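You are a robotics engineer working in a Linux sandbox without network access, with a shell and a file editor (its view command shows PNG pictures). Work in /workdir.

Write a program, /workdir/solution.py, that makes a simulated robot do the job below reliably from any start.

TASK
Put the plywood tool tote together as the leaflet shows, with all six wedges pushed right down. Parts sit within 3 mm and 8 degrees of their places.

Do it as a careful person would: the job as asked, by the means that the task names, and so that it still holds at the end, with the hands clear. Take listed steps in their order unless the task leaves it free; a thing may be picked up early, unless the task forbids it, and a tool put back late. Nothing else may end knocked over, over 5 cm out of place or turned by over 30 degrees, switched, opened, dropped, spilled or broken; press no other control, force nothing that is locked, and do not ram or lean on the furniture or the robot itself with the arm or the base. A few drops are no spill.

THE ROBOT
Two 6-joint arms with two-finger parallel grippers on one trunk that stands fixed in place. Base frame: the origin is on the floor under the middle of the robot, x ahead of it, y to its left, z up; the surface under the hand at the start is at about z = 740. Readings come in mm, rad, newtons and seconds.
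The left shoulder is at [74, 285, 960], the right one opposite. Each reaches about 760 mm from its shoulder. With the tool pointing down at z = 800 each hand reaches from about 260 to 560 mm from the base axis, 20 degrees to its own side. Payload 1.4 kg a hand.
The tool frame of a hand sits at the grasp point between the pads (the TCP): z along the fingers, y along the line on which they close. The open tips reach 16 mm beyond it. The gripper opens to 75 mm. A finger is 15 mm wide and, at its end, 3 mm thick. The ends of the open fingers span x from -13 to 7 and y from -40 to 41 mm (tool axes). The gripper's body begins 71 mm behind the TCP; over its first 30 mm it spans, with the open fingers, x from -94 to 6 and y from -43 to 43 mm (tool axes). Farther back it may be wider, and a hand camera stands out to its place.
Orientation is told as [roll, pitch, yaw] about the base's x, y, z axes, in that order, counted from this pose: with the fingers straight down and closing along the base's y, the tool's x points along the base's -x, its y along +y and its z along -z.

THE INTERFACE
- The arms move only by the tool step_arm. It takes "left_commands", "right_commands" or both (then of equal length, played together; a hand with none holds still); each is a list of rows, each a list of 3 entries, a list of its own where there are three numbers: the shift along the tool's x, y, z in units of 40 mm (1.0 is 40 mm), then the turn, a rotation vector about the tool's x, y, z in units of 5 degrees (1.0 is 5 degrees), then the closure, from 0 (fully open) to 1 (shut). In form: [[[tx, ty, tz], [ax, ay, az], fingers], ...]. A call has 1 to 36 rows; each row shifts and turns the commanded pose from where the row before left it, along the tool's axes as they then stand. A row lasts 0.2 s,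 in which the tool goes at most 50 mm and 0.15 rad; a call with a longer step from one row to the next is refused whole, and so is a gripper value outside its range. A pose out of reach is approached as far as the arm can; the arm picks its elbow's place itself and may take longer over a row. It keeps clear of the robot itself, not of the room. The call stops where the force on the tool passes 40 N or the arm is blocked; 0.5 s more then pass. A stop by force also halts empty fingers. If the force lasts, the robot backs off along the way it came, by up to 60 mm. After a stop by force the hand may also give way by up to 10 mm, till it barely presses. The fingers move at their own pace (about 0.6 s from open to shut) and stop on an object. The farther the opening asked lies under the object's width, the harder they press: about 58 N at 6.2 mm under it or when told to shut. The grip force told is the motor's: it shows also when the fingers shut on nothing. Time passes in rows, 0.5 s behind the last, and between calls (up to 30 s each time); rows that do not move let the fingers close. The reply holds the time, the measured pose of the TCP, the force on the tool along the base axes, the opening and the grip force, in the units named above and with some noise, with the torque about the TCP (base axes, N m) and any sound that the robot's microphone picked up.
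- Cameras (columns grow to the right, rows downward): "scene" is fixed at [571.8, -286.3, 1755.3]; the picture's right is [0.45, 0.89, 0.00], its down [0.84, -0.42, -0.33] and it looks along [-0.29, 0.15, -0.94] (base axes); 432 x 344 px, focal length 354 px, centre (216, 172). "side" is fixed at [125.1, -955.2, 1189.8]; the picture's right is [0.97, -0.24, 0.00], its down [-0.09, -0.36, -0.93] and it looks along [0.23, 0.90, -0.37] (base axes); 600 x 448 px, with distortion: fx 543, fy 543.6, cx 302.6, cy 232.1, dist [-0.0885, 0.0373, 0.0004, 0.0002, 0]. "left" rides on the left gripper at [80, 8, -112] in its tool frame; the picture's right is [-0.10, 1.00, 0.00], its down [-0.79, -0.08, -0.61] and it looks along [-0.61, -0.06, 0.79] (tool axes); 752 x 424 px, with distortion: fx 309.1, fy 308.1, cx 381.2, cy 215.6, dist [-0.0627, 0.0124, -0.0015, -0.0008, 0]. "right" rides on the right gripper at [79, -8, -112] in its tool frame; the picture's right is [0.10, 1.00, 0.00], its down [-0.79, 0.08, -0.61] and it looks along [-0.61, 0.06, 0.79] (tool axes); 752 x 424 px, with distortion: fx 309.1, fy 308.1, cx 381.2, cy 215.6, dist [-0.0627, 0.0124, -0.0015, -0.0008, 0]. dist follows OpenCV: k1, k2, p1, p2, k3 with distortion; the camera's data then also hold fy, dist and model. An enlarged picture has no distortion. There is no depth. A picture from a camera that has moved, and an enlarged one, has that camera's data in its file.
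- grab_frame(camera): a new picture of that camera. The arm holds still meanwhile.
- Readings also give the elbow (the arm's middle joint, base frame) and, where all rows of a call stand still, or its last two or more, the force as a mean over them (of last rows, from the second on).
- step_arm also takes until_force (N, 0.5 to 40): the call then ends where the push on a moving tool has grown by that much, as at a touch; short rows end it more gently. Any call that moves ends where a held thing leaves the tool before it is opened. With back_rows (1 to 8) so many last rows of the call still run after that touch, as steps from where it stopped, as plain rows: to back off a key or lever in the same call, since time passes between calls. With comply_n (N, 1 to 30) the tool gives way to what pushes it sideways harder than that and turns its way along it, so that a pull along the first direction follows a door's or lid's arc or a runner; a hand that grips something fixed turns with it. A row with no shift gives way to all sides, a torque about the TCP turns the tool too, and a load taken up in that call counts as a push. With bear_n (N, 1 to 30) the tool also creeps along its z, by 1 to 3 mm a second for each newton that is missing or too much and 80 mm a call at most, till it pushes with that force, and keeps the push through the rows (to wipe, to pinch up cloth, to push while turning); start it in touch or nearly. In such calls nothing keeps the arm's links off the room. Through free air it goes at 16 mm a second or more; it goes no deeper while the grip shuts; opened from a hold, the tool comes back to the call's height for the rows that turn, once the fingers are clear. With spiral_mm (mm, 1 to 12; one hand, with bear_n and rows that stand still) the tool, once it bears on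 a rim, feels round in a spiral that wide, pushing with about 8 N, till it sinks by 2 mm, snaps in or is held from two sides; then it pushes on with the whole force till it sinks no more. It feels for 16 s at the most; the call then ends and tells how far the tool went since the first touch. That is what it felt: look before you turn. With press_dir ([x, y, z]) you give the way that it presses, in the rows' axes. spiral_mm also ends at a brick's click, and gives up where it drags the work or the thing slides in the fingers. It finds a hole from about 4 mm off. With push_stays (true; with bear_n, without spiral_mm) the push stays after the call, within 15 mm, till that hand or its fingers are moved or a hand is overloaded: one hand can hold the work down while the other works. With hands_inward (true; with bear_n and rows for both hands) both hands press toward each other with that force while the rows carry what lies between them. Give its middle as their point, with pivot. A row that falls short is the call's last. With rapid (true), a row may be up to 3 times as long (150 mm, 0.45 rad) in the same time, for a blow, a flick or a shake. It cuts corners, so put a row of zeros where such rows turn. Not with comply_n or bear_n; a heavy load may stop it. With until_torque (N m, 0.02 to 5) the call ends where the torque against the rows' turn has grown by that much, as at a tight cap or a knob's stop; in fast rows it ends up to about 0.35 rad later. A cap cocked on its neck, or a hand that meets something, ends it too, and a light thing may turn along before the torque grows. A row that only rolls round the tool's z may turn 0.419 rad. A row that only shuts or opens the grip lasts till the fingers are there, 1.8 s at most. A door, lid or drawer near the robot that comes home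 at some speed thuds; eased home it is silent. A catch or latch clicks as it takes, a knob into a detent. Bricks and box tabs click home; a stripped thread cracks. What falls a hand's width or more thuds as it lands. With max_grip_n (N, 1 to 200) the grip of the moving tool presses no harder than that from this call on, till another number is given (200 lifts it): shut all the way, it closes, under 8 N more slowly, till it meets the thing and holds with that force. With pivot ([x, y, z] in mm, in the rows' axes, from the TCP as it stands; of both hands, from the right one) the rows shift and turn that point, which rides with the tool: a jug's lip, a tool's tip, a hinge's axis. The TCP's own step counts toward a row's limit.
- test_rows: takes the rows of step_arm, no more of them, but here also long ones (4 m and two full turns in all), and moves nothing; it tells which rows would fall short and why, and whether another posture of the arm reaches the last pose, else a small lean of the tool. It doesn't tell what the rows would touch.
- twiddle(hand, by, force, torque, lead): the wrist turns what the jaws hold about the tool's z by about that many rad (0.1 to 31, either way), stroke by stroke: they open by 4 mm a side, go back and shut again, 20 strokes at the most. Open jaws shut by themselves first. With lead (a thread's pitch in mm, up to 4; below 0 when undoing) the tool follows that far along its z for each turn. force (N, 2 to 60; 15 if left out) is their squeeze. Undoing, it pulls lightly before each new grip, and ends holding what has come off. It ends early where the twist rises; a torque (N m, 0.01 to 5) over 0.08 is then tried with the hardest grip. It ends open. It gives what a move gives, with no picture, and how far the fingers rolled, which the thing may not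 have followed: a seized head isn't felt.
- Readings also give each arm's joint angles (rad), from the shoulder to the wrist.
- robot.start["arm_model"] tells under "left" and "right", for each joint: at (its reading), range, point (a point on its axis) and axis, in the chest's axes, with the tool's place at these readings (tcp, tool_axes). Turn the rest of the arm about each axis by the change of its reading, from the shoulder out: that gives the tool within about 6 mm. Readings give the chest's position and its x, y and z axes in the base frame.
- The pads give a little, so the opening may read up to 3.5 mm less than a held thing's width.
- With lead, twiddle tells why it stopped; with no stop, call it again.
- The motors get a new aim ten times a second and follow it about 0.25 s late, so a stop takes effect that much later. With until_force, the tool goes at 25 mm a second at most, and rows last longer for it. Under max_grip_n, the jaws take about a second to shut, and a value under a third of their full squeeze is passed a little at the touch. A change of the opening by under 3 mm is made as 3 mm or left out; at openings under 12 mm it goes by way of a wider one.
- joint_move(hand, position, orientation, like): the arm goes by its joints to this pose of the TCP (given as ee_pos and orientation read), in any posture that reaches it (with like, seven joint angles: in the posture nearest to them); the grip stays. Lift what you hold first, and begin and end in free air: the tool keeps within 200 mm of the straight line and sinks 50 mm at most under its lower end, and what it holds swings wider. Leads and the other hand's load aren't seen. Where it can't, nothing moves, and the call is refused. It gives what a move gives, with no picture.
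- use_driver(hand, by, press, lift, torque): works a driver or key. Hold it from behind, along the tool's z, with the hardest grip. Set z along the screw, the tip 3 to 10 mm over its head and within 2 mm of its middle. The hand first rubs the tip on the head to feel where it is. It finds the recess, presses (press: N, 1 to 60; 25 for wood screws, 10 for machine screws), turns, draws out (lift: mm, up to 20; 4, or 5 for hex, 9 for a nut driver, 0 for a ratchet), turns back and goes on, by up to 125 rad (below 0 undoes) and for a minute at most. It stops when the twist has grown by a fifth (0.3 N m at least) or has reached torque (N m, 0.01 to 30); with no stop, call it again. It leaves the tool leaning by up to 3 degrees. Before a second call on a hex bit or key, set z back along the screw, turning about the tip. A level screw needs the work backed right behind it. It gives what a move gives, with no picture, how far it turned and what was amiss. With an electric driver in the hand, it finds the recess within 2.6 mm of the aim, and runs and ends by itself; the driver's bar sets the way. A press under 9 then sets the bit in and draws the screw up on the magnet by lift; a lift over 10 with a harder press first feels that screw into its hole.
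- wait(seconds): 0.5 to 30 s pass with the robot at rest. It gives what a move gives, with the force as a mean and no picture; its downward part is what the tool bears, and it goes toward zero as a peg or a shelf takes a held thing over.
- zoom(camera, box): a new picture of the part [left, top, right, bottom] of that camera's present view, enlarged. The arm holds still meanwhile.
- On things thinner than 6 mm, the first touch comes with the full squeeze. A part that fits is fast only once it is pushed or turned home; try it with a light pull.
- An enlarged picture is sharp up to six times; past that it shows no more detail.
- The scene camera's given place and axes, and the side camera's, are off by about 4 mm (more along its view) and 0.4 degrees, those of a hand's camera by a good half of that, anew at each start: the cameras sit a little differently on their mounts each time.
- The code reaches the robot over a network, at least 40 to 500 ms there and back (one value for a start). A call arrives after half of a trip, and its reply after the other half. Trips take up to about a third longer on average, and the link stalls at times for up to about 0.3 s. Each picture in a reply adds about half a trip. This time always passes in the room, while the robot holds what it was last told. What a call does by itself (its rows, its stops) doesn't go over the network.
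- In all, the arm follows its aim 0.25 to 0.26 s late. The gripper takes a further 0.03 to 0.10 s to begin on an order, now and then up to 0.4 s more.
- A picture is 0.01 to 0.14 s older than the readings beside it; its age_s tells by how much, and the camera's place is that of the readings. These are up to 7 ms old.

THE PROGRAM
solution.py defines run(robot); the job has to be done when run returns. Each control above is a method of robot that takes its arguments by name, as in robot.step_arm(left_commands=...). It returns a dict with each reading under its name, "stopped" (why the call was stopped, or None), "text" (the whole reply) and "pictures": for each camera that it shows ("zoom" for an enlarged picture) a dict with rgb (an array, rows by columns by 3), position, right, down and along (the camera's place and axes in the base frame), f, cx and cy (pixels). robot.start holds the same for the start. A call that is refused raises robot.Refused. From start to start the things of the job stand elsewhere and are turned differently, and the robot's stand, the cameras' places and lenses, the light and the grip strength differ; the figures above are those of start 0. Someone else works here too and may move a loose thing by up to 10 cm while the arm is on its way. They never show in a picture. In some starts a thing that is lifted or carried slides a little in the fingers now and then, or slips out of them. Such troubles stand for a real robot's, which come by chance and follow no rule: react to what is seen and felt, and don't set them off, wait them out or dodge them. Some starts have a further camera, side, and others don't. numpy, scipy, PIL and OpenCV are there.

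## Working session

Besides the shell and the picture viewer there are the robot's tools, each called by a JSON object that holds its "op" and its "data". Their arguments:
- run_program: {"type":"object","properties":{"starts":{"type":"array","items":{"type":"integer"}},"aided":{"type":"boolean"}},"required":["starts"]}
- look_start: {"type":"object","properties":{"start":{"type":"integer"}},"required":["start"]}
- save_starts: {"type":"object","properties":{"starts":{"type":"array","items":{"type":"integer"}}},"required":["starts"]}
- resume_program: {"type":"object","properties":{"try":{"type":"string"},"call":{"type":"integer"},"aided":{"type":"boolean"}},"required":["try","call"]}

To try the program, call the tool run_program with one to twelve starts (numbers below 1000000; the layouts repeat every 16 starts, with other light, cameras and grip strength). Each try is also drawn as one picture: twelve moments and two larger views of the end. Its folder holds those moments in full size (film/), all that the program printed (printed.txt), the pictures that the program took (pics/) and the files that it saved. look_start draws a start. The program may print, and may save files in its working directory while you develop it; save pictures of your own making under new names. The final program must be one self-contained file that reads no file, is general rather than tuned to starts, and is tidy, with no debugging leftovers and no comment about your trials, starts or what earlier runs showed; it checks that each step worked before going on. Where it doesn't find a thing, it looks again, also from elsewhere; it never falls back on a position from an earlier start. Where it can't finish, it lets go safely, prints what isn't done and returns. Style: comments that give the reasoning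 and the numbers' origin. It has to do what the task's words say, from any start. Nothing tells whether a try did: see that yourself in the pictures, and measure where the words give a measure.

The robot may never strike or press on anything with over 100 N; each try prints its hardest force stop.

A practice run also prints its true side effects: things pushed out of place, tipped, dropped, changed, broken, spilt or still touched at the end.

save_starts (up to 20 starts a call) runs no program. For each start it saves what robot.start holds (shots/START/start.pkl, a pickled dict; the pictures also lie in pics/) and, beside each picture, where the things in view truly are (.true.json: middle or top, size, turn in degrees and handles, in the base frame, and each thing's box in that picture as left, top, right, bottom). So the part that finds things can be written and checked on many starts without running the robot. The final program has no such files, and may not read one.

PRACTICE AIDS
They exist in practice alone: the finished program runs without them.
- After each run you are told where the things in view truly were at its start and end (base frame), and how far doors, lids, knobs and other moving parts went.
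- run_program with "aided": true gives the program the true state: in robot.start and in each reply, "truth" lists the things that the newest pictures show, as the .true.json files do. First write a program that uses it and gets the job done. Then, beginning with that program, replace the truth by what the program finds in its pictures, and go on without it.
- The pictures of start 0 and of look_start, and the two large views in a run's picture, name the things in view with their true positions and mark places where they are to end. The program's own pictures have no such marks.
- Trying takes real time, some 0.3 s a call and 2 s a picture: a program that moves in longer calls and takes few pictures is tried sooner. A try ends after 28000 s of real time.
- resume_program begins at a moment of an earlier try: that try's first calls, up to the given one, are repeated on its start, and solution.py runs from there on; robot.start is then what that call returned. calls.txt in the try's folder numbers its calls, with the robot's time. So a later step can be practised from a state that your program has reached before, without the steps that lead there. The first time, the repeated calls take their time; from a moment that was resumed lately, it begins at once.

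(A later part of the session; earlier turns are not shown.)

{"op": "run_program", "data": {"starts": [312,313,314,315,316,317,318,319,320,323,324,328]}}

```text
start 312: the program ran to its end; ended at 2072 s after 1210 calls; force stops 0; side effects: none; picture: runs/048_start312/film.png
truly, at the start (base frame, mm): tote floor middle [520.0, -188.0, 758.0], turned 77.0 degrees; handle bar middle [651.0, -170.0, 767.0], turned -90.0 degrees; tote end middle [554.0, 271.0, 824.0], turned -9.0 degrees; tote side middle [545.0, 217.0, 776.0], turned -9.0 degrees; tote divider middle [537.0, 162.0, 776.0], turned -9.0 degrees; tote end middle [509.0, -530.0, 824.0], turned -2.0 degrees; tote side middle [511.0, -475.0, 776.0], turned -2.0 degrees; tote divider middle [513.0, -420.0, 776.0], turned -2.0 degrees; wedge middle [426.0, 56.0, 746.0], turned 80.0 degrees; wedge middle [392.0, -44.0, 770.0], turned -92.0 degrees; wedge middle [391.0, -90.0, 770.0], turned -92.0 degrees; wedge middle [389.0, -136.0, 770.0], turned -92.0 degrees; wedge middle [388.0, -182.0, 770.0], turned -92.0 degrees; wedge middle [387.0, -228.0, 770.0], turned -92.0 degrees; wedge block middle [390.0, -113.0, 754.0], turned -92.0 degrees; right panel holder middle [511.0, -475.0, 752.0], turned -92.0 degrees
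truly, at the end (base frame, mm): tote floor middle [511.0, -52.0, 758.0], turned 91.0 degrees; handle bar middle [610.0, -695.0, 750.0], turned -147.0 degrees; tote end middle [510.0, 53.0, 815.0], turned 1.0 degrees; tote side middle [455.0, -52.0, 803.0], turned -89.0 degrees; tote divider middle [510.0, -18.0, 803.0], turned 1.0 degrees; tote end middle [513.0, -156.0, 815.0], turned 1.0 degrees; tote side middle [566.0, -50.0, 803.0], turned 91.0 degrees; tote divider middle [511.0, -86.0, 803.0], turned 1.0 degrees; wedge middle [539.0, 65.0, 778.0], turned -89.0 degrees; wedge middle [482.0, -169.0, 778.0], turned -89.0 degrees; wedge middle [479.0, 64.0, 778.0], turned -89.0 degrees; wedge middle [388.0, -137.0, 770.0], turned -91.0 degrees; wedge middle [542.0, -167.0, 778.0], turned -91.0 degrees; wedge middle [390.0, 0.0, 770.0], turned -91.0 degrees
Hitch: the floor is not where it should be.
Hitch: the bar drags the tote along.
Hitch: the bar drags the tote along.
Hitch: the fingers have missed the bar.
Hitch: the bar is not where it should be.
Hitch: the fingers have missed the bar.
Hitch: the bar is not where it should be.
Hitch: the bar is not where it should be.
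Hitch: the bar is not where it should be.
Hitch: the bar is not to be seen.
Hitch: the bar is not to be seen.
Hitch: the bar is not to be seen.
Hitch: the bar is not where it should be.
Hitch: no hand can bring a bar to its place.
Hitch: no hand can bring a bar to its place.
Hitch: no hand can bring a bar to its place.
Hitch: no hand can bring a bar to its place.
Hitch: no hand can bring a bar to its place.
Hitch: no hand can bring a bar to its place.
Hitch: no hand can bring a bar to its place.
Hitch: no hand can bring a bar to its place.
Hitch: no hand can bring a bar to its place.
Hitch: no hand can bring a bar to its place.
Hitch: the bar is not where it should be.
Hitch: the bar is not where it should be.
Hitch: the bar is not where it should be.
Not done: bar, wedge, wedge.

start 313: the program ran to its end; ended at 1453 s after 808 calls; force stops 0; side effects: none; picture: runs/048_start313/film.png
truly, at the start (base frame, mm): tote floor middle [456.0, 162.0, 758.0], turned -90.0 degrees; handle bar middle [597.0, 144.0, 767.0], turned -85.0 degrees; tote end middle [475.0, 483.0, 824.0], turned -6.0 degrees; tote side middle [470.0, 428.0, 776.0], turned -6.0 degrees; tote divider middle [464.0, 373.0, 776.0], turned -6.0 degrees; tote end middle [484.0, -283.0, 824.0], turned 32.0 degrees; tote side middle [454.0, -236.0, 776.0], turned 32.0 degrees; tote divider middle [425.0, -190.0, 776.0], turned 32.0 degrees; wedge middle [317.0, 186.0, 770.0], turned -90.0 degrees; wedge middle [316.0, 140.0, 770.0], turned -90.0 degrees; wedge middle [350.0, 73.0, 763.0], turned -125.0 degrees; wedge middle [316.0, 48.0, 770.0], turned -90.0 degrees; wedge middle [315.0, 2.0, 770.0], turned -90.0 degrees; wedge middle [287.0, -14.0, 763.0], turned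 -2.0 degrees; wedge block middle [316.0, 71.0, 754.0], turned -90.0 degrees; left panel holder middle [470.0, 428.0, 752.0], turned -96.0 degrees
truly, at the end (base frame, mm): tote floor middle [436.0, 94.0, 758.0], turned -89.0 degrees; handle bar middle [435.0, 95.0, 866.0], turned -89.0 degrees; tote end middle [433.0, 199.0, 815.0], turned 1.0 degrees; tote side middle [491.0, 95.0, 803.0], turned -89.0 degrees; tote divider middle [434.0, 128.0, 803.0], turned 1.0 degrees; tote end middle [438.0, -11.0, 815.0], turned 1.0 degrees; tote side middle [380.0, 93.0, 803.0], turned 91.0 degrees; tote divider middle [436.0, 59.0, 803.0], turned 1.0 degrees; wedge middle [463.0, 210.0, 778.0], turned -89.0 degrees; wedge middle [404.0, 209.0, 778.0], turned 91.0 degrees; wedge middle [408.0, -23.0, 778.0], turned -89.0 degrees; wedge middle [433.0, 211.0, 876.0], turned -88.0 degrees; wedge middle [438.0, -21.0, 876.0], turned -89.0 degrees; wedge middle [467.0, -22.0, 778.0], turned -89.0 degrees
Hitch: the bar has slid, and the end covers its hole.
The tote is together and all six wedges are down.

start 314: the program ran to its end; ended at 1006 s after 738 calls; force stops 0; side effects: none; picture: runs/048_start314/film.png
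truly, at the start (base frame, mm): tote floor middle [526.0, -26.0, 758.0], turned -102.0 degrees; handle bar middle [654.0, 47.0, 767.0], turned -87.0 degrees; tote end middle [497.0, 402.0, 824.0], turned 8.0 degrees; tote side middle [505.0, 347.0, 776.0], turned 8.0 degrees; tote divider middle [513.0, 293.0, 776.0], turned 8.0 degrees; tote end middle [568.0, -350.0, 824.0], turned 6.0 degrees; tote side middle [562.0, -295.0, 776.0], turned 6.0 degrees; tote divider middle [557.0, -241.0, 776.0], turned 6.0 degrees; wedge middle [403.0, 179.0, 763.0], turned -85.0 degrees; wedge middle [326.0, 77.0, 748.0], turned -31.0 degrees; wedge middle [370.0, 53.0, 770.0], turned -90.0 degrees; wedge middle [370.0, 7.0, 770.0], turned -90.0 degrees; wedge middle [402.0, -49.0, 763.0], turned -53.0 degrees; wedge middle [370.0, -85.0, 770.0], turned -90.0 degrees; wedge block middle [370.0, 30.0, 754.0], turned -90.0 degrees; left panel holder middle [505.0, 347.0, 752.0], turned -82.0 degrees
truly, at the end (base frame, mm): tote floor middle [490.0, -10.0, 758.0], turned -89.0 degrees; handle bar middle [490.0, -9.0, 866.0], turned -89.0 degrees; tote end middle [488.0, 95.0, 815.0], turned 1.0 degrees; tote side middle [545.0, -9.0, 803.0], turned 91.0 degrees; tote divider middle [489.0, 24.0, 803.0], turned 1.0 degrees; tote end middle [492.0, -115.0, 815.0], turned 1.0 degrees; tote side middle [434.0, -11.0, 803.0], turned 91.0 degrees; tote divider middle [490.0, -44.0, 803.0], turned 1.0 degrees; wedge middle [458.0, 105.0, 778.0], turned -89.0 degrees; wedge middle [518.0, 106.0, 778.0], turned 91.0 degrees; wedge middle [492.0, -125.0, 876.0], turned -89.0 degrees; wedge middle [487.0, 107.0, 876.0], turned -88.0 degrees; wedge middle [522.0, -126.0, 778.0],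 turned 91.0 degrees; wedge middle [463.0, -127.0, 778.0], turned -89.0 degrees
The tote is together and all six wedges are down.

start 315: the program ran to its end; ended at 1293 s after 821 calls; force stops 0; side effects: none; picture: runs/048_start315/film.png
truly, at the start (base frame, mm): tote floor middle [532.0, 37.0, 758.0], turned -84.0 degrees; handle bar middle [653.0, 12.0, 767.0], turned -96.0 degrees; tote end middle [486.0, 348.0, 824.0], turned -4.0 degrees; tote side middle [482.0, 294.0, 776.0], turned -4.0 degrees; tote divider middle [478.0, 239.0, 776.0], turned -4.0 degrees; tote end middle [498.0, -423.0, 824.0], turned 10.0 degrees; tote side middle [488.0, -369.0, 776.0], turned 10.0 degrees; tote divider middle [479.0, -315.0, 776.0], turned 10.0 degrees; wedge middle [366.0, 117.0, 770.0], turned -83.0 degrees; wedge middle [372.0, 71.0, 770.0], turned -83.0 degrees; wedge middle [378.0, 25.0, 770.0], turned -83.0 degrees; wedge middle [384.0, -20.0, 770.0], turned -83.0 degrees; wedge middle [389.0, -66.0, 770.0], turned -83.0 degrees; wedge middle [380.0, -165.0, 763.0], turned 179.0 degrees; wedge block middle [381.0, 3.0, 754.0], turned -83.0 degrees; left panel holder middle [482.0, 294.0, 752.0], turned -94.0 degrees
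truly, at the end (base frame, mm): tote floor middle [504.0, -49.0, 758.0], turned -92.0 degrees; handle bar middle [503.0, -49.0, 866.0], turned -92.0 degrees; tote end middle [507.0, 55.0, 815.0], turned -2.0 degrees; tote side middle [448.0, -47.0, 803.0], turned -92.0 degrees; tote divider middle [504.0, -15.0, 803.0], turned -2.0 degrees; tote end middle [501.0, -154.0, 815.0], turned -2.0 degrees; tote side middle [559.0, -51.0, 803.0], turned 88.0 degrees; tote divider middle [503.0, -83.0, 803.0], turned -2.0 degrees; wedge middle [478.0, 68.0, 778.0], turned -92.0 degrees; wedge middle [537.0, 66.0, 778.0], turned 88.0 degrees; wedge middle [507.0, 67.0, 876.0], turned -91.0 degrees; wedge middle [500.0, -165.0, 876.0], turned -92.0 degrees; wedge middle [531.0, -166.0, 778.0], turned -92.0 degrees; wedge middle [471.0, -165.0, 778.0], turned -92.0 degrees
Hitch: the floor is not where it should be.
Hitch: the bar drags the tote along.
The tote is together and all six wedges are down.

start 316: the program ran to its end; ended at 1255 s after 799 calls; force stops 0; side effects: none; picture: runs/048_start316/film.png
truly, at the start (base frame, mm): tote floor middle [351.0, -62.0, 758.0], turned -94.0 degrees; handle bar middle [505.0, -84.0, 767.0], turned -84.0 degrees; tote end middle [327.0, 280.0, 824.0], turned 20.0 degrees; tote side middle [346.0, 228.0, 776.0], turned 20.0 degrees; tote divider middle [365.0, 176.0, 776.0], turned 20.0 degrees; tote end middle [332.0, -496.0, 824.0], turned -22.0 degrees; tote side middle [353.0, -445.0, 776.0], turned -22.0 degrees; tote divider middle [373.0, -394.0, 776.0], turned -22.0 degrees; wedge middle [210.0, 12.0, 763.0], turned 60.0 degrees; wedge middle [209.0, -87.0, 770.0], turned -88.0 degrees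; wedge middle [211.0, -133.0, 770.0], turned -88.0 degrees; wedge middle [213.0, -179.0, 770.0], turned -88.0 degrees; wedge middle [252.0, -159.0, 763.0], turned 9.0 degrees; wedge middle [217.0, -271.0, 770.0], turned -88.0 degrees; right panel holder middle [353.0, -445.0, 752.0], turned -112.0 degrees; wedge block middle [212.0, -156.0, 754.0], turned -88.0 degrees
truly, at the end (base frame, mm): tote floor middle [374.0, -63.0, 758.0], turned -89.0 degrees; handle bar middle [374.0, -64.0, 866.0], turned -89.0 degrees; tote end middle [372.0, 42.0, 815.0], turned 1.0 degrees; tote side middle [318.0, -64.0, 803.0], turned -89.0 degrees; tote divider middle [373.0, -29.0, 803.0], turned 1.0 degrees; tote end middle [375.0, -168.0, 815.0], turned 1.0 degrees; tote side middle [429.0, -62.0, 803.0], turned 91.0 degrees; tote divider middle [373.0, -97.0, 803.0], turned 1.0 degrees; wedge middle [345.0, -180.0, 778.0], turned -90.0 degrees; wedge middle [405.0, -179.0, 778.0], turned -89.0 degrees; wedge middle [372.0, 52.0, 876.0], turned -89.0 degrees; wedge middle [343.0, 53.0, 778.0], turned -89.0 degrees; wedge middle [375.0, -180.0, 876.0], turned 91.0 degrees; wedge middle [403.0, 54.0, 778.0], turned 91.0 degrees
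Hitch: stopped in row 5 (left hand): the held thing left the tool; the commanded pose is now the measured one.
The tote is together and all six wedges are down.

start 317: the program ran to its end; ended at 1029 s after 755 calls; force stops 0; side effects: none; picture: runs/048_start317/film.png
truly, at the start (base frame, mm): tote floor middle [489.0, -22.0, 758.0], turned 83.0 degrees; handle bar middle [642.0, -146.0, 767.0], turned -68.0 degrees; tote end middle [482.0, 288.0, 824.0], turned -1.0 degrees; tote side middle [480.0, 233.0, 776.0], turned -1.0 degrees; tote divider middle [479.0, 178.0, 776.0], turned -1.0 degrees; tote end middle [500.0, -529.0, 824.0], turned 12.0 degrees; tote side middle [488.0, -475.0, 776.0], turned 12.0 degrees; tote divider middle [476.0, -421.0, 776.0], turned 12.0 degrees; wedge middle [370.0, -5.0, 770.0], turned -90.0 degrees; wedge middle [370.0, -51.0, 770.0], turned -90.0 degrees; wedge middle [370.0, -97.0, 770.0], turned -90.0 degrees; wedge middle [370.0, -143.0, 770.0], turned -90.0 degrees; wedge middle [307.0, -164.0, 746.0], turned 27.0 degrees; wedge middle [370.0, -235.0, 770.0], turned -90.0 degrees; wedge block middle [370.0, -120.0, 754.0], turned -90.0 degrees; left panel holder middle [480.0, 233.0, 752.0], turned -91.0 degrees
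truly, at the end (base frame, mm): tote floor middle [487.0, -37.0, 758.0], turned 90.0 degrees; handle bar middle [486.0, -35.0, 866.0], turned -90.0 degrees; tote end middle [486.0, 69.0, 815.0], turned 0.0 degrees; tote side middle [431.0, -36.0, 803.0], turned -90.0 degrees; tote divider middle [486.0, -3.0, 803.0], turned 0.0 degrees; tote end middle [486.0, -141.0, 815.0], turned 0.0 degrees; tote side middle [541.0, -37.0, 803.0], turned 90.0 degrees; tote divider middle [486.0, -71.0, 803.0], turned 0.0 degrees; wedge middle [516.0, 79.0, 778.0], turned 90.0 degrees; wedge middle [457.0, 80.0, 778.0], turned -91.0 degrees; wedge middle [486.0, 81.0, 876.0], turned -90.0 degrees; wedge middle [457.0, -153.0, 778.0], turned -90.0 degrees; wedge middle [516.0, -153.0, 778.0], turned 90.0 degrees; wedge middle [485.0, -151.0, 876.0], turned -91.0 degrees
The tote is together and all six wedges are down.

start 318: the program ran to its end; ended at 1294 s after 873 calls; force stops 0; side effects: none; picture: runs/048_start318/film.png
truly, at the start (base frame, mm): tote floor middle [526.0, 107.0, 758.0], turned 79.0 degrees; handle bar middle [654.0, 64.0, 767.0], turned -88.0 degrees; tote end middle [533.0, 439.0, 824.0], turned -7.0 degrees; tote side middle [526.0, 385.0, 776.0], turned -7.0 degrees; tote divider middle [519.0, 330.0, 776.0], turned -7.0 degrees; tote end middle [476.0, -355.0, 824.0], turned -9.0 degrees; tote side middle [485.0, -301.0, 776.0], turned -9.0 degrees; tote divider middle [494.0, -247.0, 776.0], turned -9.0 degrees; wedge middle [376.0, 181.0, 763.0], turned -106.0 degrees; wedge middle [368.0, 98.0, 770.0], turned -94.0 degrees; wedge middle [365.0, 52.0, 770.0], turned -94.0 degrees; wedge middle [414.0, 20.0,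 748.0], turned 77.0 degrees; wedge middle [359.0, -40.0, 770.0], turned -94.0 degrees; wedge middle [356.0, -86.0, 770.0], turned -94.0 degrees; wedge block middle [364.0, 29.0, 754.0], turned -94.0 degrees; right panel holder middle [485.0, -301.0, 752.0], turned -99.0 degrees
truly, at the end (base frame, mm): tote floor middle [483.0, 47.0, 758.0], turned 91.0 degrees; handle bar middle [482.0, 47.0, 866.0], turned -89.0 degrees; tote end middle [481.0, 152.0, 815.0], turned 1.0 degrees; tote side middle [427.0, 46.0, 803.0], turned 91.0 degrees; tote divider middle [482.0, 81.0, 803.0], turned 1.0 degrees; tote end middle [484.0, -58.0, 815.0], turned 1.0 degrees; tote side middle [538.0, 48.0, 803.0], turned -89.0 degrees; tote divider middle [483.0, 13.0, 803.0], turned 1.0 degrees; wedge middle [451.0, 162.0, 778.0], turned -90.0 degrees; wedge middle [511.0, 163.0, 778.0], turned 91.0 degrees; wedge middle [484.0, -69.0, 876.0], turned -89.0 degrees; wedge middle [481.0, 163.0, 876.0], turned 90.0 degrees; wedge middle [514.0, -69.0, 778.0], turned 91.0 degrees; wedge middle [455.0, -70.0, 778.0], turned -89.0 degrees
Hitch: stopped in row 1 (right hand): the held thing left the tool; the commanded pose is now the measured one.
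Hitch: stopped in row 8 (left hand): the held thing left the tool; the commanded pose is now the measured one.
The tote is together and all six wedges are down.

start 319: the program ran to its end; ended at 1408 s after 776 calls; force stops 0; side effects: none; picture: runs/048_start319/film.png
truly, at the start (base frame, mm): tote floor middle [448.0, -10.0, 758.0], turned -89.0 degrees; handle bar middle [607.0, 32.0, 767.0], turned -93.0 degrees; tote end middle [442.0, 402.0, 824.0], turned 9.0 degrees; tote side middle [450.0, 348.0, 776.0], turned 9.0 degrees; tote divider middle [459.0, 294.0, 776.0], turned 9.0 degrees; tote end middle [419.0, -345.0, 824.0], turned -13.0 degrees; tote side middle [431.0, -292.0, 776.0], turned -13.0 degrees; tote divider middle [444.0, -238.0, 776.0], turned -13.0 degrees; wedge middle [275.0, 140.0, 748.0], turned 123.0 degrees; wedge middle [320.0, 99.0, 770.0], turned -90.0 degrees; wedge middle [320.0, 53.0, 770.0], turned -90.0 degrees; wedge middle [320.0, 7.0, 770.0], turned -90.0 degrees; wedge middle [369.0, -42.0, 746.0], turned -122.0 degrees; wedge middle [292.0, -138.0, 763.0], turned -119.0 degrees; wedge block middle [320.0, 30.0, 754.0], turned -90.0 degrees; left panel holder middle [450.0, 348.0, 752.0], turned -81.0 degrees
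truly, at the end (base frame, mm): tote floor middle [481.0, 10.0, 758.0], turned -87.0 degrees; handle bar middle [481.0, 11.0, 866.0], turned -87.0 degrees; tote end middle [476.0, 116.0, 815.0], turned 3.0 degrees; tote side middle [536.0, 13.0, 803.0], turned -87.0 degrees; tote divider middle [479.0, 44.0, 803.0], turned 3.0 degrees; tote end middle [486.0, -94.0, 815.0], turned 3.0 degrees; tote side middle [425.0, 8.0, 803.0], turned 93.0 degrees; tote divider middle [482.0, -24.0, 803.0], turned 3.0 degrees; wedge middle [505.0, 128.0, 778.0], turned 92.0 degrees; wedge middle [445.0, 125.0, 778.0], turned 93.0 degrees; wedge middle [486.0, -105.0, 876.0], turned -87.0 degrees; wedge middle [517.0, -104.0, 778.0], turned -87.0 degrees; wedge middle [457.0, -107.0, 778.0], turned -87.0 degrees; wedge middle [474.0, 127.0, 876.0], turned -87.0 degrees
The tote is together and all six wedges are down.

start 320: the program ran to its end; ended at 1692 s after 1064 calls; force stops 0; side effects: none; picture: runs/048_start320/film.png
truly, at the start (base frame, mm): tote floor middle [372.0, -170.0, 758.0], turned -85.0 degrees; handle bar middle [495.0, -148.0, 767.0], turned -97.0 degrees; tote end middle [362.0, 258.0, 824.0], turned -12.0 degrees; tote side middle [350.0, 205.0, 776.0], turned -12.0 degrees; tote divider middle [338.0, 151.0, 776.0], turned -12.0 degrees; tote end middle [379.0, -508.0, 824.0], turned -9.0 degrees; tote side middle [387.0, -454.0, 776.0], turned -9.0 degrees; tote divider middle [396.0, -399.0, 776.0], turned -9.0 degrees; wedge middle [187.0, 28.0, 763.0], turned -118.0 degrees; wedge middle [252.0, -7.0, 763.0], turned -114.0 degrees; wedge middle [188.0, -106.0, 763.0], turned 28.0 degrees; wedge middle [220.0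, -143.0, 770.0], turned -90.0 degrees; wedge middle [276.0, -216.0, 746.0], turned -10.0 degrees; wedge middle [220.0, -235.0, 770.0], turned -90.0 degrees; wedge block middle [220.0, -120.0, 754.0], turned -90.0 degrees; left panel holder middle [350.0, 205.0, 752.0], turned -102.0 degrees
truly, at the end (base frame, mm): tote floor middle [371.0, -104.0, 758.0], turned -91.0 degrees; handle bar middle [371.0, -104.0, 866.0], turned -91.0 degrees; tote end middle [373.0, 0.0, 815.0], turned -1.0 degrees; tote side middle [315.0, -103.0, 803.0], turned -91.0 degrees; tote divider middle [371.0, -70.0, 803.0], turned -1.0 degrees; tote end middle [369.0, -210.0, 815.0], turned 179.0 degrees; tote side middle [426.0, -105.0, 803.0], turned 89.0 degrees; tote divider middle [370.0, -138.0, 803.0], turned -1.0 degrees; wedge middle [403.0, 12.0, 778.0], turned 89.0 degrees; wedge middle [373.0, 12.0, 876.0], turned -91.0 degrees; wedge middle [398.0, -221.0, 778.0], turned 88.0 degrees; wedge middle [338.0, -220.0, 778.0], turned -91.0 degrees; wedge middle [344.0, 13.0, 778.0], turned -91.0 degrees; wedge middle [369.0, -221.0, 876.0], turned -91.0 degrees
Hitch: stopped in row 5 (right hand): the held thing left the tool; the commanded pose is now the measured one.
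Hitch: stopped in row 6 (right hand): the held thing left the tool; the commanded pose is now the measured one.
The tote is together and all six wedges are down.

start 323: the program ran to its end; ended at 1112 s after 764 calls; force stops 0; side effects: none; picture: runs/048_start323/film.png
truly, at the start (base frame, mm): tote floor middle [363.0, 34.0, 758.0], turned 77.0 degrees; handle bar middle [505.0, 60.0, 767.0], turned -88.0 degrees; tote end middle [359.0, 442.0, 824.0], turned 4.0 degrees; tote side middle [362.0, 387.0, 776.0], turned 4.0 degrees; tote divider middle [366.0, 333.0, 776.0], turned 4.0 degrees; tote end middle [332.0, -348.0, 824.0], turned 6.0 degrees; tote side middle [326.0, -293.0, 776.0], turned 6.0 degrees; tote divider middle [320.0, -238.0, 776.0], turned 6.0 degrees; wedge middle [193.0, 167.0, 763.0], turned -171.0 degrees; wedge middle [191.0, 75.0, 763.0], turned -98.0 degrees; wedge middle [224.0, 119.0, 770.0], turned -89.0 degrees; wedge middle [225.0, 73.0, 770.0], turned -89.0 degrees; wedge middle [225.0, 27.0, 770.0], turned -89.0 degrees; wedge middle [225.0, -19.0, 770.0], turned -89.0 degrees; wedge block middle [224.0, 96.0, 754.0], turned -89.0 degrees; left panel holder middle [362.0, 387.0, 752.0], turned -86.0 degrees
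truly, at the end (base frame, mm): tote floor middle [381.0, 17.0, 758.0], turned 90.0 degrees; handle bar middle [380.0, 17.0, 866.0], turned -90.0 degrees; tote end middle [380.0, 122.0, 815.0], turned 0.0 degrees; tote side middle [435.0, 18.0, 803.0], turned -90.0 degrees; tote divider middle [380.0, 51.0, 803.0], turned 0.0 degrees; tote end middle [380.0, -87.0, 815.0], turned 0.0 degrees; tote side middle [324.0, 18.0, 803.0], turned 90.0 degrees; tote divider middle [380.0, -17.0, 803.0], turned 0.0 degrees; wedge middle [379.0, -99.0, 876.0], turned 89.0 degrees; wedge middle [380.0, 133.0, 876.0], turned -90.0 degrees; wedge middle [351.0, 133.0, 778.0], turned 90.0 degrees; wedge middle [410.0, 133.0, 778.0], turned 89.0 degrees; wedge middle [350.0, -99.0, 778.0], turned -90.0 degrees; wedge middle [411.0, -99.0, 778.0], turned 90.0 degrees
The tote is together and all six wedges are down.

start 324: the program ran to its end; ended at 1063 s after 642 calls; force stops 1, the hardest at 40 N; side effects: none; picture: runs/048_start324/film.png
truly, at the start (base frame, mm): tote floor middle [551.0, 44.0, 758.0], turned -85.0 degrees; handle bar middle [688.0, -6.0, 767.0], turned -88.0 degrees; tote end middle [537.0, 385.0, 824.0], turned 0.0 degrees; tote side middle [537.0, 330.0, 776.0], turned 0.0 degrees; tote divider middle [537.0, 275.0, 776.0], turned 0.0 degrees; tote end middle [571.0, -401.0, 824.0], turned 12.0 degrees; tote side middle [560.0, -347.0, 776.0], turned 12.0 degrees; tote divider middle [549.0, -293.0, 776.0], turned 12.0 degrees; wedge middle [451.0, 124.0, 763.0], turned 41.0 degrees; wedge middle [448.0, 28.0, 763.0], turned 16.0 degrees; wedge middle [450.0, -19.0, 763.0], turned -17.0 degrees; wedge middle [418.0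, -16.0, 770.0], turned -89.0 degrees; wedge middle [454.0, -90.0, 763.0], turned -28.0 degrees; wedge middle [420.0, -108.0, 770.0], turned -89.0 degrees; wedge block middle [418.0, 7.0, 754.0], turned -89.0 degrees; left panel holder middle [537.0, 330.0, 752.0], turned -90.0 degrees
truly, at the end (base frame, mm): tote floor middle [535.0, 6.0, 758.0], turned -88.0 degrees; handle bar middle [537.0, 466.0, 748.0], turned 5.0 degrees; tote end middle [425.0, 359.0, 823.0], turned 11.0 degrees; tote side middle [579.0, 322.0, 776.0], turned 6.0 degrees; tote divider middle [585.0, 268.0, 776.0], turned 6.0 degrees; tote end middle [540.0, -103.0, 815.0], turned 2.0 degrees; tote side middle [560.0, -347.0, 776.0], turned 12.0 degrees; tote divider middle [549.0, -293.0, 776.0], turned 12.0 degrees; wedge middle [408.0, 119.0, 770.0], turned 92.0 degrees; wedge middle [410.0, 73.0, 770.0], turned 91.0 degrees; wedge middle [412.0, 27.0, 770.0], turned -88.0 degrees; wedge middle [414.0, -20.0, 770.0], turned -88.0 degrees; wedge middle [415.0, -66.0, 770.0], turned -87.0 degrees; wedge middle [417.0, -111.0, 770.0], turned -88.0 degrees
Hitch: the left hand hasn't got to its aim.
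Hitch: the left hand hasn't got to its aim.
Hitch: the left hand hasn't got to its aim.
Hitch: the holder is not where it should be.
Hitch: the holder is not where it should be.
Hitch: the holder is not where it should be.
Hitch: the holder is not where it should be.
Hitch: the holder is not where it should be.
Hitch: the holder is not where it should be.
Hitch: the holder is not where it should be.
Hitch: the holder is not where it should be.
Hitch: the holder is not where it should be.
Hitch: the holder is not where it should be.
Hitch: the holder is not where it should be.
Hitch: the holder is not where it should be.
Hitch: the holder is not where it should be.
Hitch: the holder is not where it should be.
Hitch: the holder is not where it should be.
Hitch: the holder is not where it should be.
Hitch: the holder is not where it should be.
Hitch: the holder is not where it should be.
Hitch: the holder is not where it should be.
Hitch: the holder is not where it should be.
Hitch: the holder is not where it should be.
Hitch: the holder is not where it should be.
Hitch: the holder is not where it should be.
Hitch: the holder is not where it should be.
Hitch: the holder is not where it should be.
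Not done: end, wedge, wedge, wedge, wedge, side, side, divider, divider, bar, wedge, wedge.

start 328: the program ran to its end; ended at 1373 s after 776 calls; force stops 0; side effects: none; picture: runs/048_start328/film.png
truly, at the start (base frame, mm): tote floor middle [520.0, -188.0, 758.0], turned 77.0 degrees; handle bar middle [651.0, -170.0, 767.0], turned -90.0 degrees; tote end middle [554.0, 271.0, 824.0], turned -9.0 degrees; tote side middle [545.0, 217.0, 776.0], turned -9.0 degrees; tote divider middle [537.0, 162.0, 776.0], turned -9.0 degrees; tote end middle [509.0, -530.0, 824.0], turned -2.0 degrees; tote side middle [511.0, -475.0, 776.0], turned -2.0 degrees; tote divider middle [513.0, -420.0, 776.0], turned -2.0 degrees; wedge middle [426.0, 56.0, 746.0], turned 80.0 degrees; wedge middle [392.0, -44.0, 770.0], turned -92.0 degrees; wedge middle [391.0, -90.0, 770.0], turned -92.0 degrees; wedge middle [389.0, -136.0, 770.0], turned -92.0 degrees; wedge middle [388.0, -182.0, 770.0], turned -92.0 degrees; wedge middle [387.0, -228.0, 770.0], turned -92.0 degrees; wedge block middle [390.0, -113.0, 754.0], turned -92.0 degrees; right panel holder middle [511.0, -475.0, 752.0], turned -92.0 degrees
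truly, at the end (base frame, mm): tote floor middle [506.0, -68.0, 758.0], turned 90.0 degrees; handle bar middle [506.0, -66.0, 866.0], turned -90.0 degrees; tote end middle [506.0, 37.0, 815.0], turned 0.0 degrees; tote side middle [450.0, -68.0, 803.0], turned -90.0 degrees; tote divider middle [505.0, -34.0, 803.0], turned 0.0 degrees; tote end middle [506.0, -173.0, 815.0], turned 0.0 degrees; tote side middle [561.0, -68.0, 803.0], turned 90.0 degrees; tote divider middle [505.0, -102.0, 803.0], turned 0.0 degrees; wedge middle [476.0, 48.0, 778.0], turned 90.0 degrees; wedge middle [505.0, -183.0, 876.0], turned -90.0 degrees; wedge middle [535.0, 48.0, 778.0], turned -90.0 degrees; wedge middle [506.0, 50.0, 876.0], turned -90.0 degrees; wedge middle [476.0, -184.0, 778.0], turned -90.0 degrees; wedge middle [535.0, -184.0, 778.0], turned -90.0 degrees
The tote is together and all six wedges are down.
```

```bash
cd /workdir; ls; cmp solution.py tmp/solution_047.py && echo same; cat runs/048_start312/printed.txt; echo ----; cat runs/048_start324/printed.txt; ls runs/048_start312 runs/048_start324
```

```text
build.py
dev
lg
mont.py
pics
runs
shots
sl
solution.py
src
start0
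tmp
tr.py
unlog.py
same
Hitch: the floor is not where it should be.
Hitch: the bar drags the tote along.
Hitch: the bar drags the tote along.
Hitch: the fingers have missed the bar.
Hitch: the bar is not where it should be.
Hitch: the fingers have missed the bar.
Hitch: the bar is not where it should be.
Hitch: the bar is not where it should be.
Hitch: the bar is not where it should be.
Hitch: the bar is not to be seen.
Hitch: the bar is not to be seen.
Hitch: the bar is not to be seen.
Hitch: the bar is not where it should be.
Hitch: no hand can bring a bar to its place.
Hitch: no hand can bring a bar to its place.
Hitch: no hand can bring a bar to its place.
Hitch: no hand can bring a bar to its place.
Hitch: no hand can bring a bar to its place.
Hitch: no hand can bring a bar to its place.
Hitch: no hand can bring a bar to its place.
Hitch: no hand can bring a bar to its place.
Hitch: no hand can bring a bar to its place.
Hitch: no hand can bring a bar to its place.
Hitch: the bar is not where it should be.
Hitch: the bar is not where it should be.
Hitch: the bar is not where it should be.
Not done: bar, wedge, wedge.
----
Hitch: the left hand hasn't got to its aim.
Hitch: the left hand hasn't got to its aim.
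Hitch: the left hand hasn't got to its aim.
Hitch: the holder is not where it should be.
Hitch: the holder is not where it should be.
Hitch: the holder is not where it should be.
Hitch: the holder is not where it should be.
Hitch: the holder is not where it should be.
Hitch: the holder is not where it should be.
Hitch: the holder is not where it should be.
Hitch: the holder is not where it should be.
Hitch: the holder is not where it should be.
Hitch: the holder is not where it should be.
Hitch: the holder is not where it should be.
Hitch: the holder is not where it should be.
Hitch: the holder is not where it should be.
Hitch: the holder is not where it should be.
Hitch: the holder is not where it should be.
Hitch: the holder is not where it should be.
Hitch: the holder is not where it should be.
Hitch: the holder is not where it should be.
Hitch: the holder is not where it should be.
Hitch: the holder is not where it should be.
Hitch: the holder is not where it should be.
Hitch: the holder is not where it should be.
Hitch: the holder is not where it should be.
Hitch: the holder is not where it should be.
Hitch: the holder is not where it should be.
Not done: end, wedge, wedge, wedge, wedge, side, side, divider, divider, bar, wedge, wedge.
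runs/048_start312:
calls.txt
film
film.png
pics
printed.txt
solution.py

runs/048_start324:
calls.txt
film
film.png
pics
printed.txt
solution.py
```

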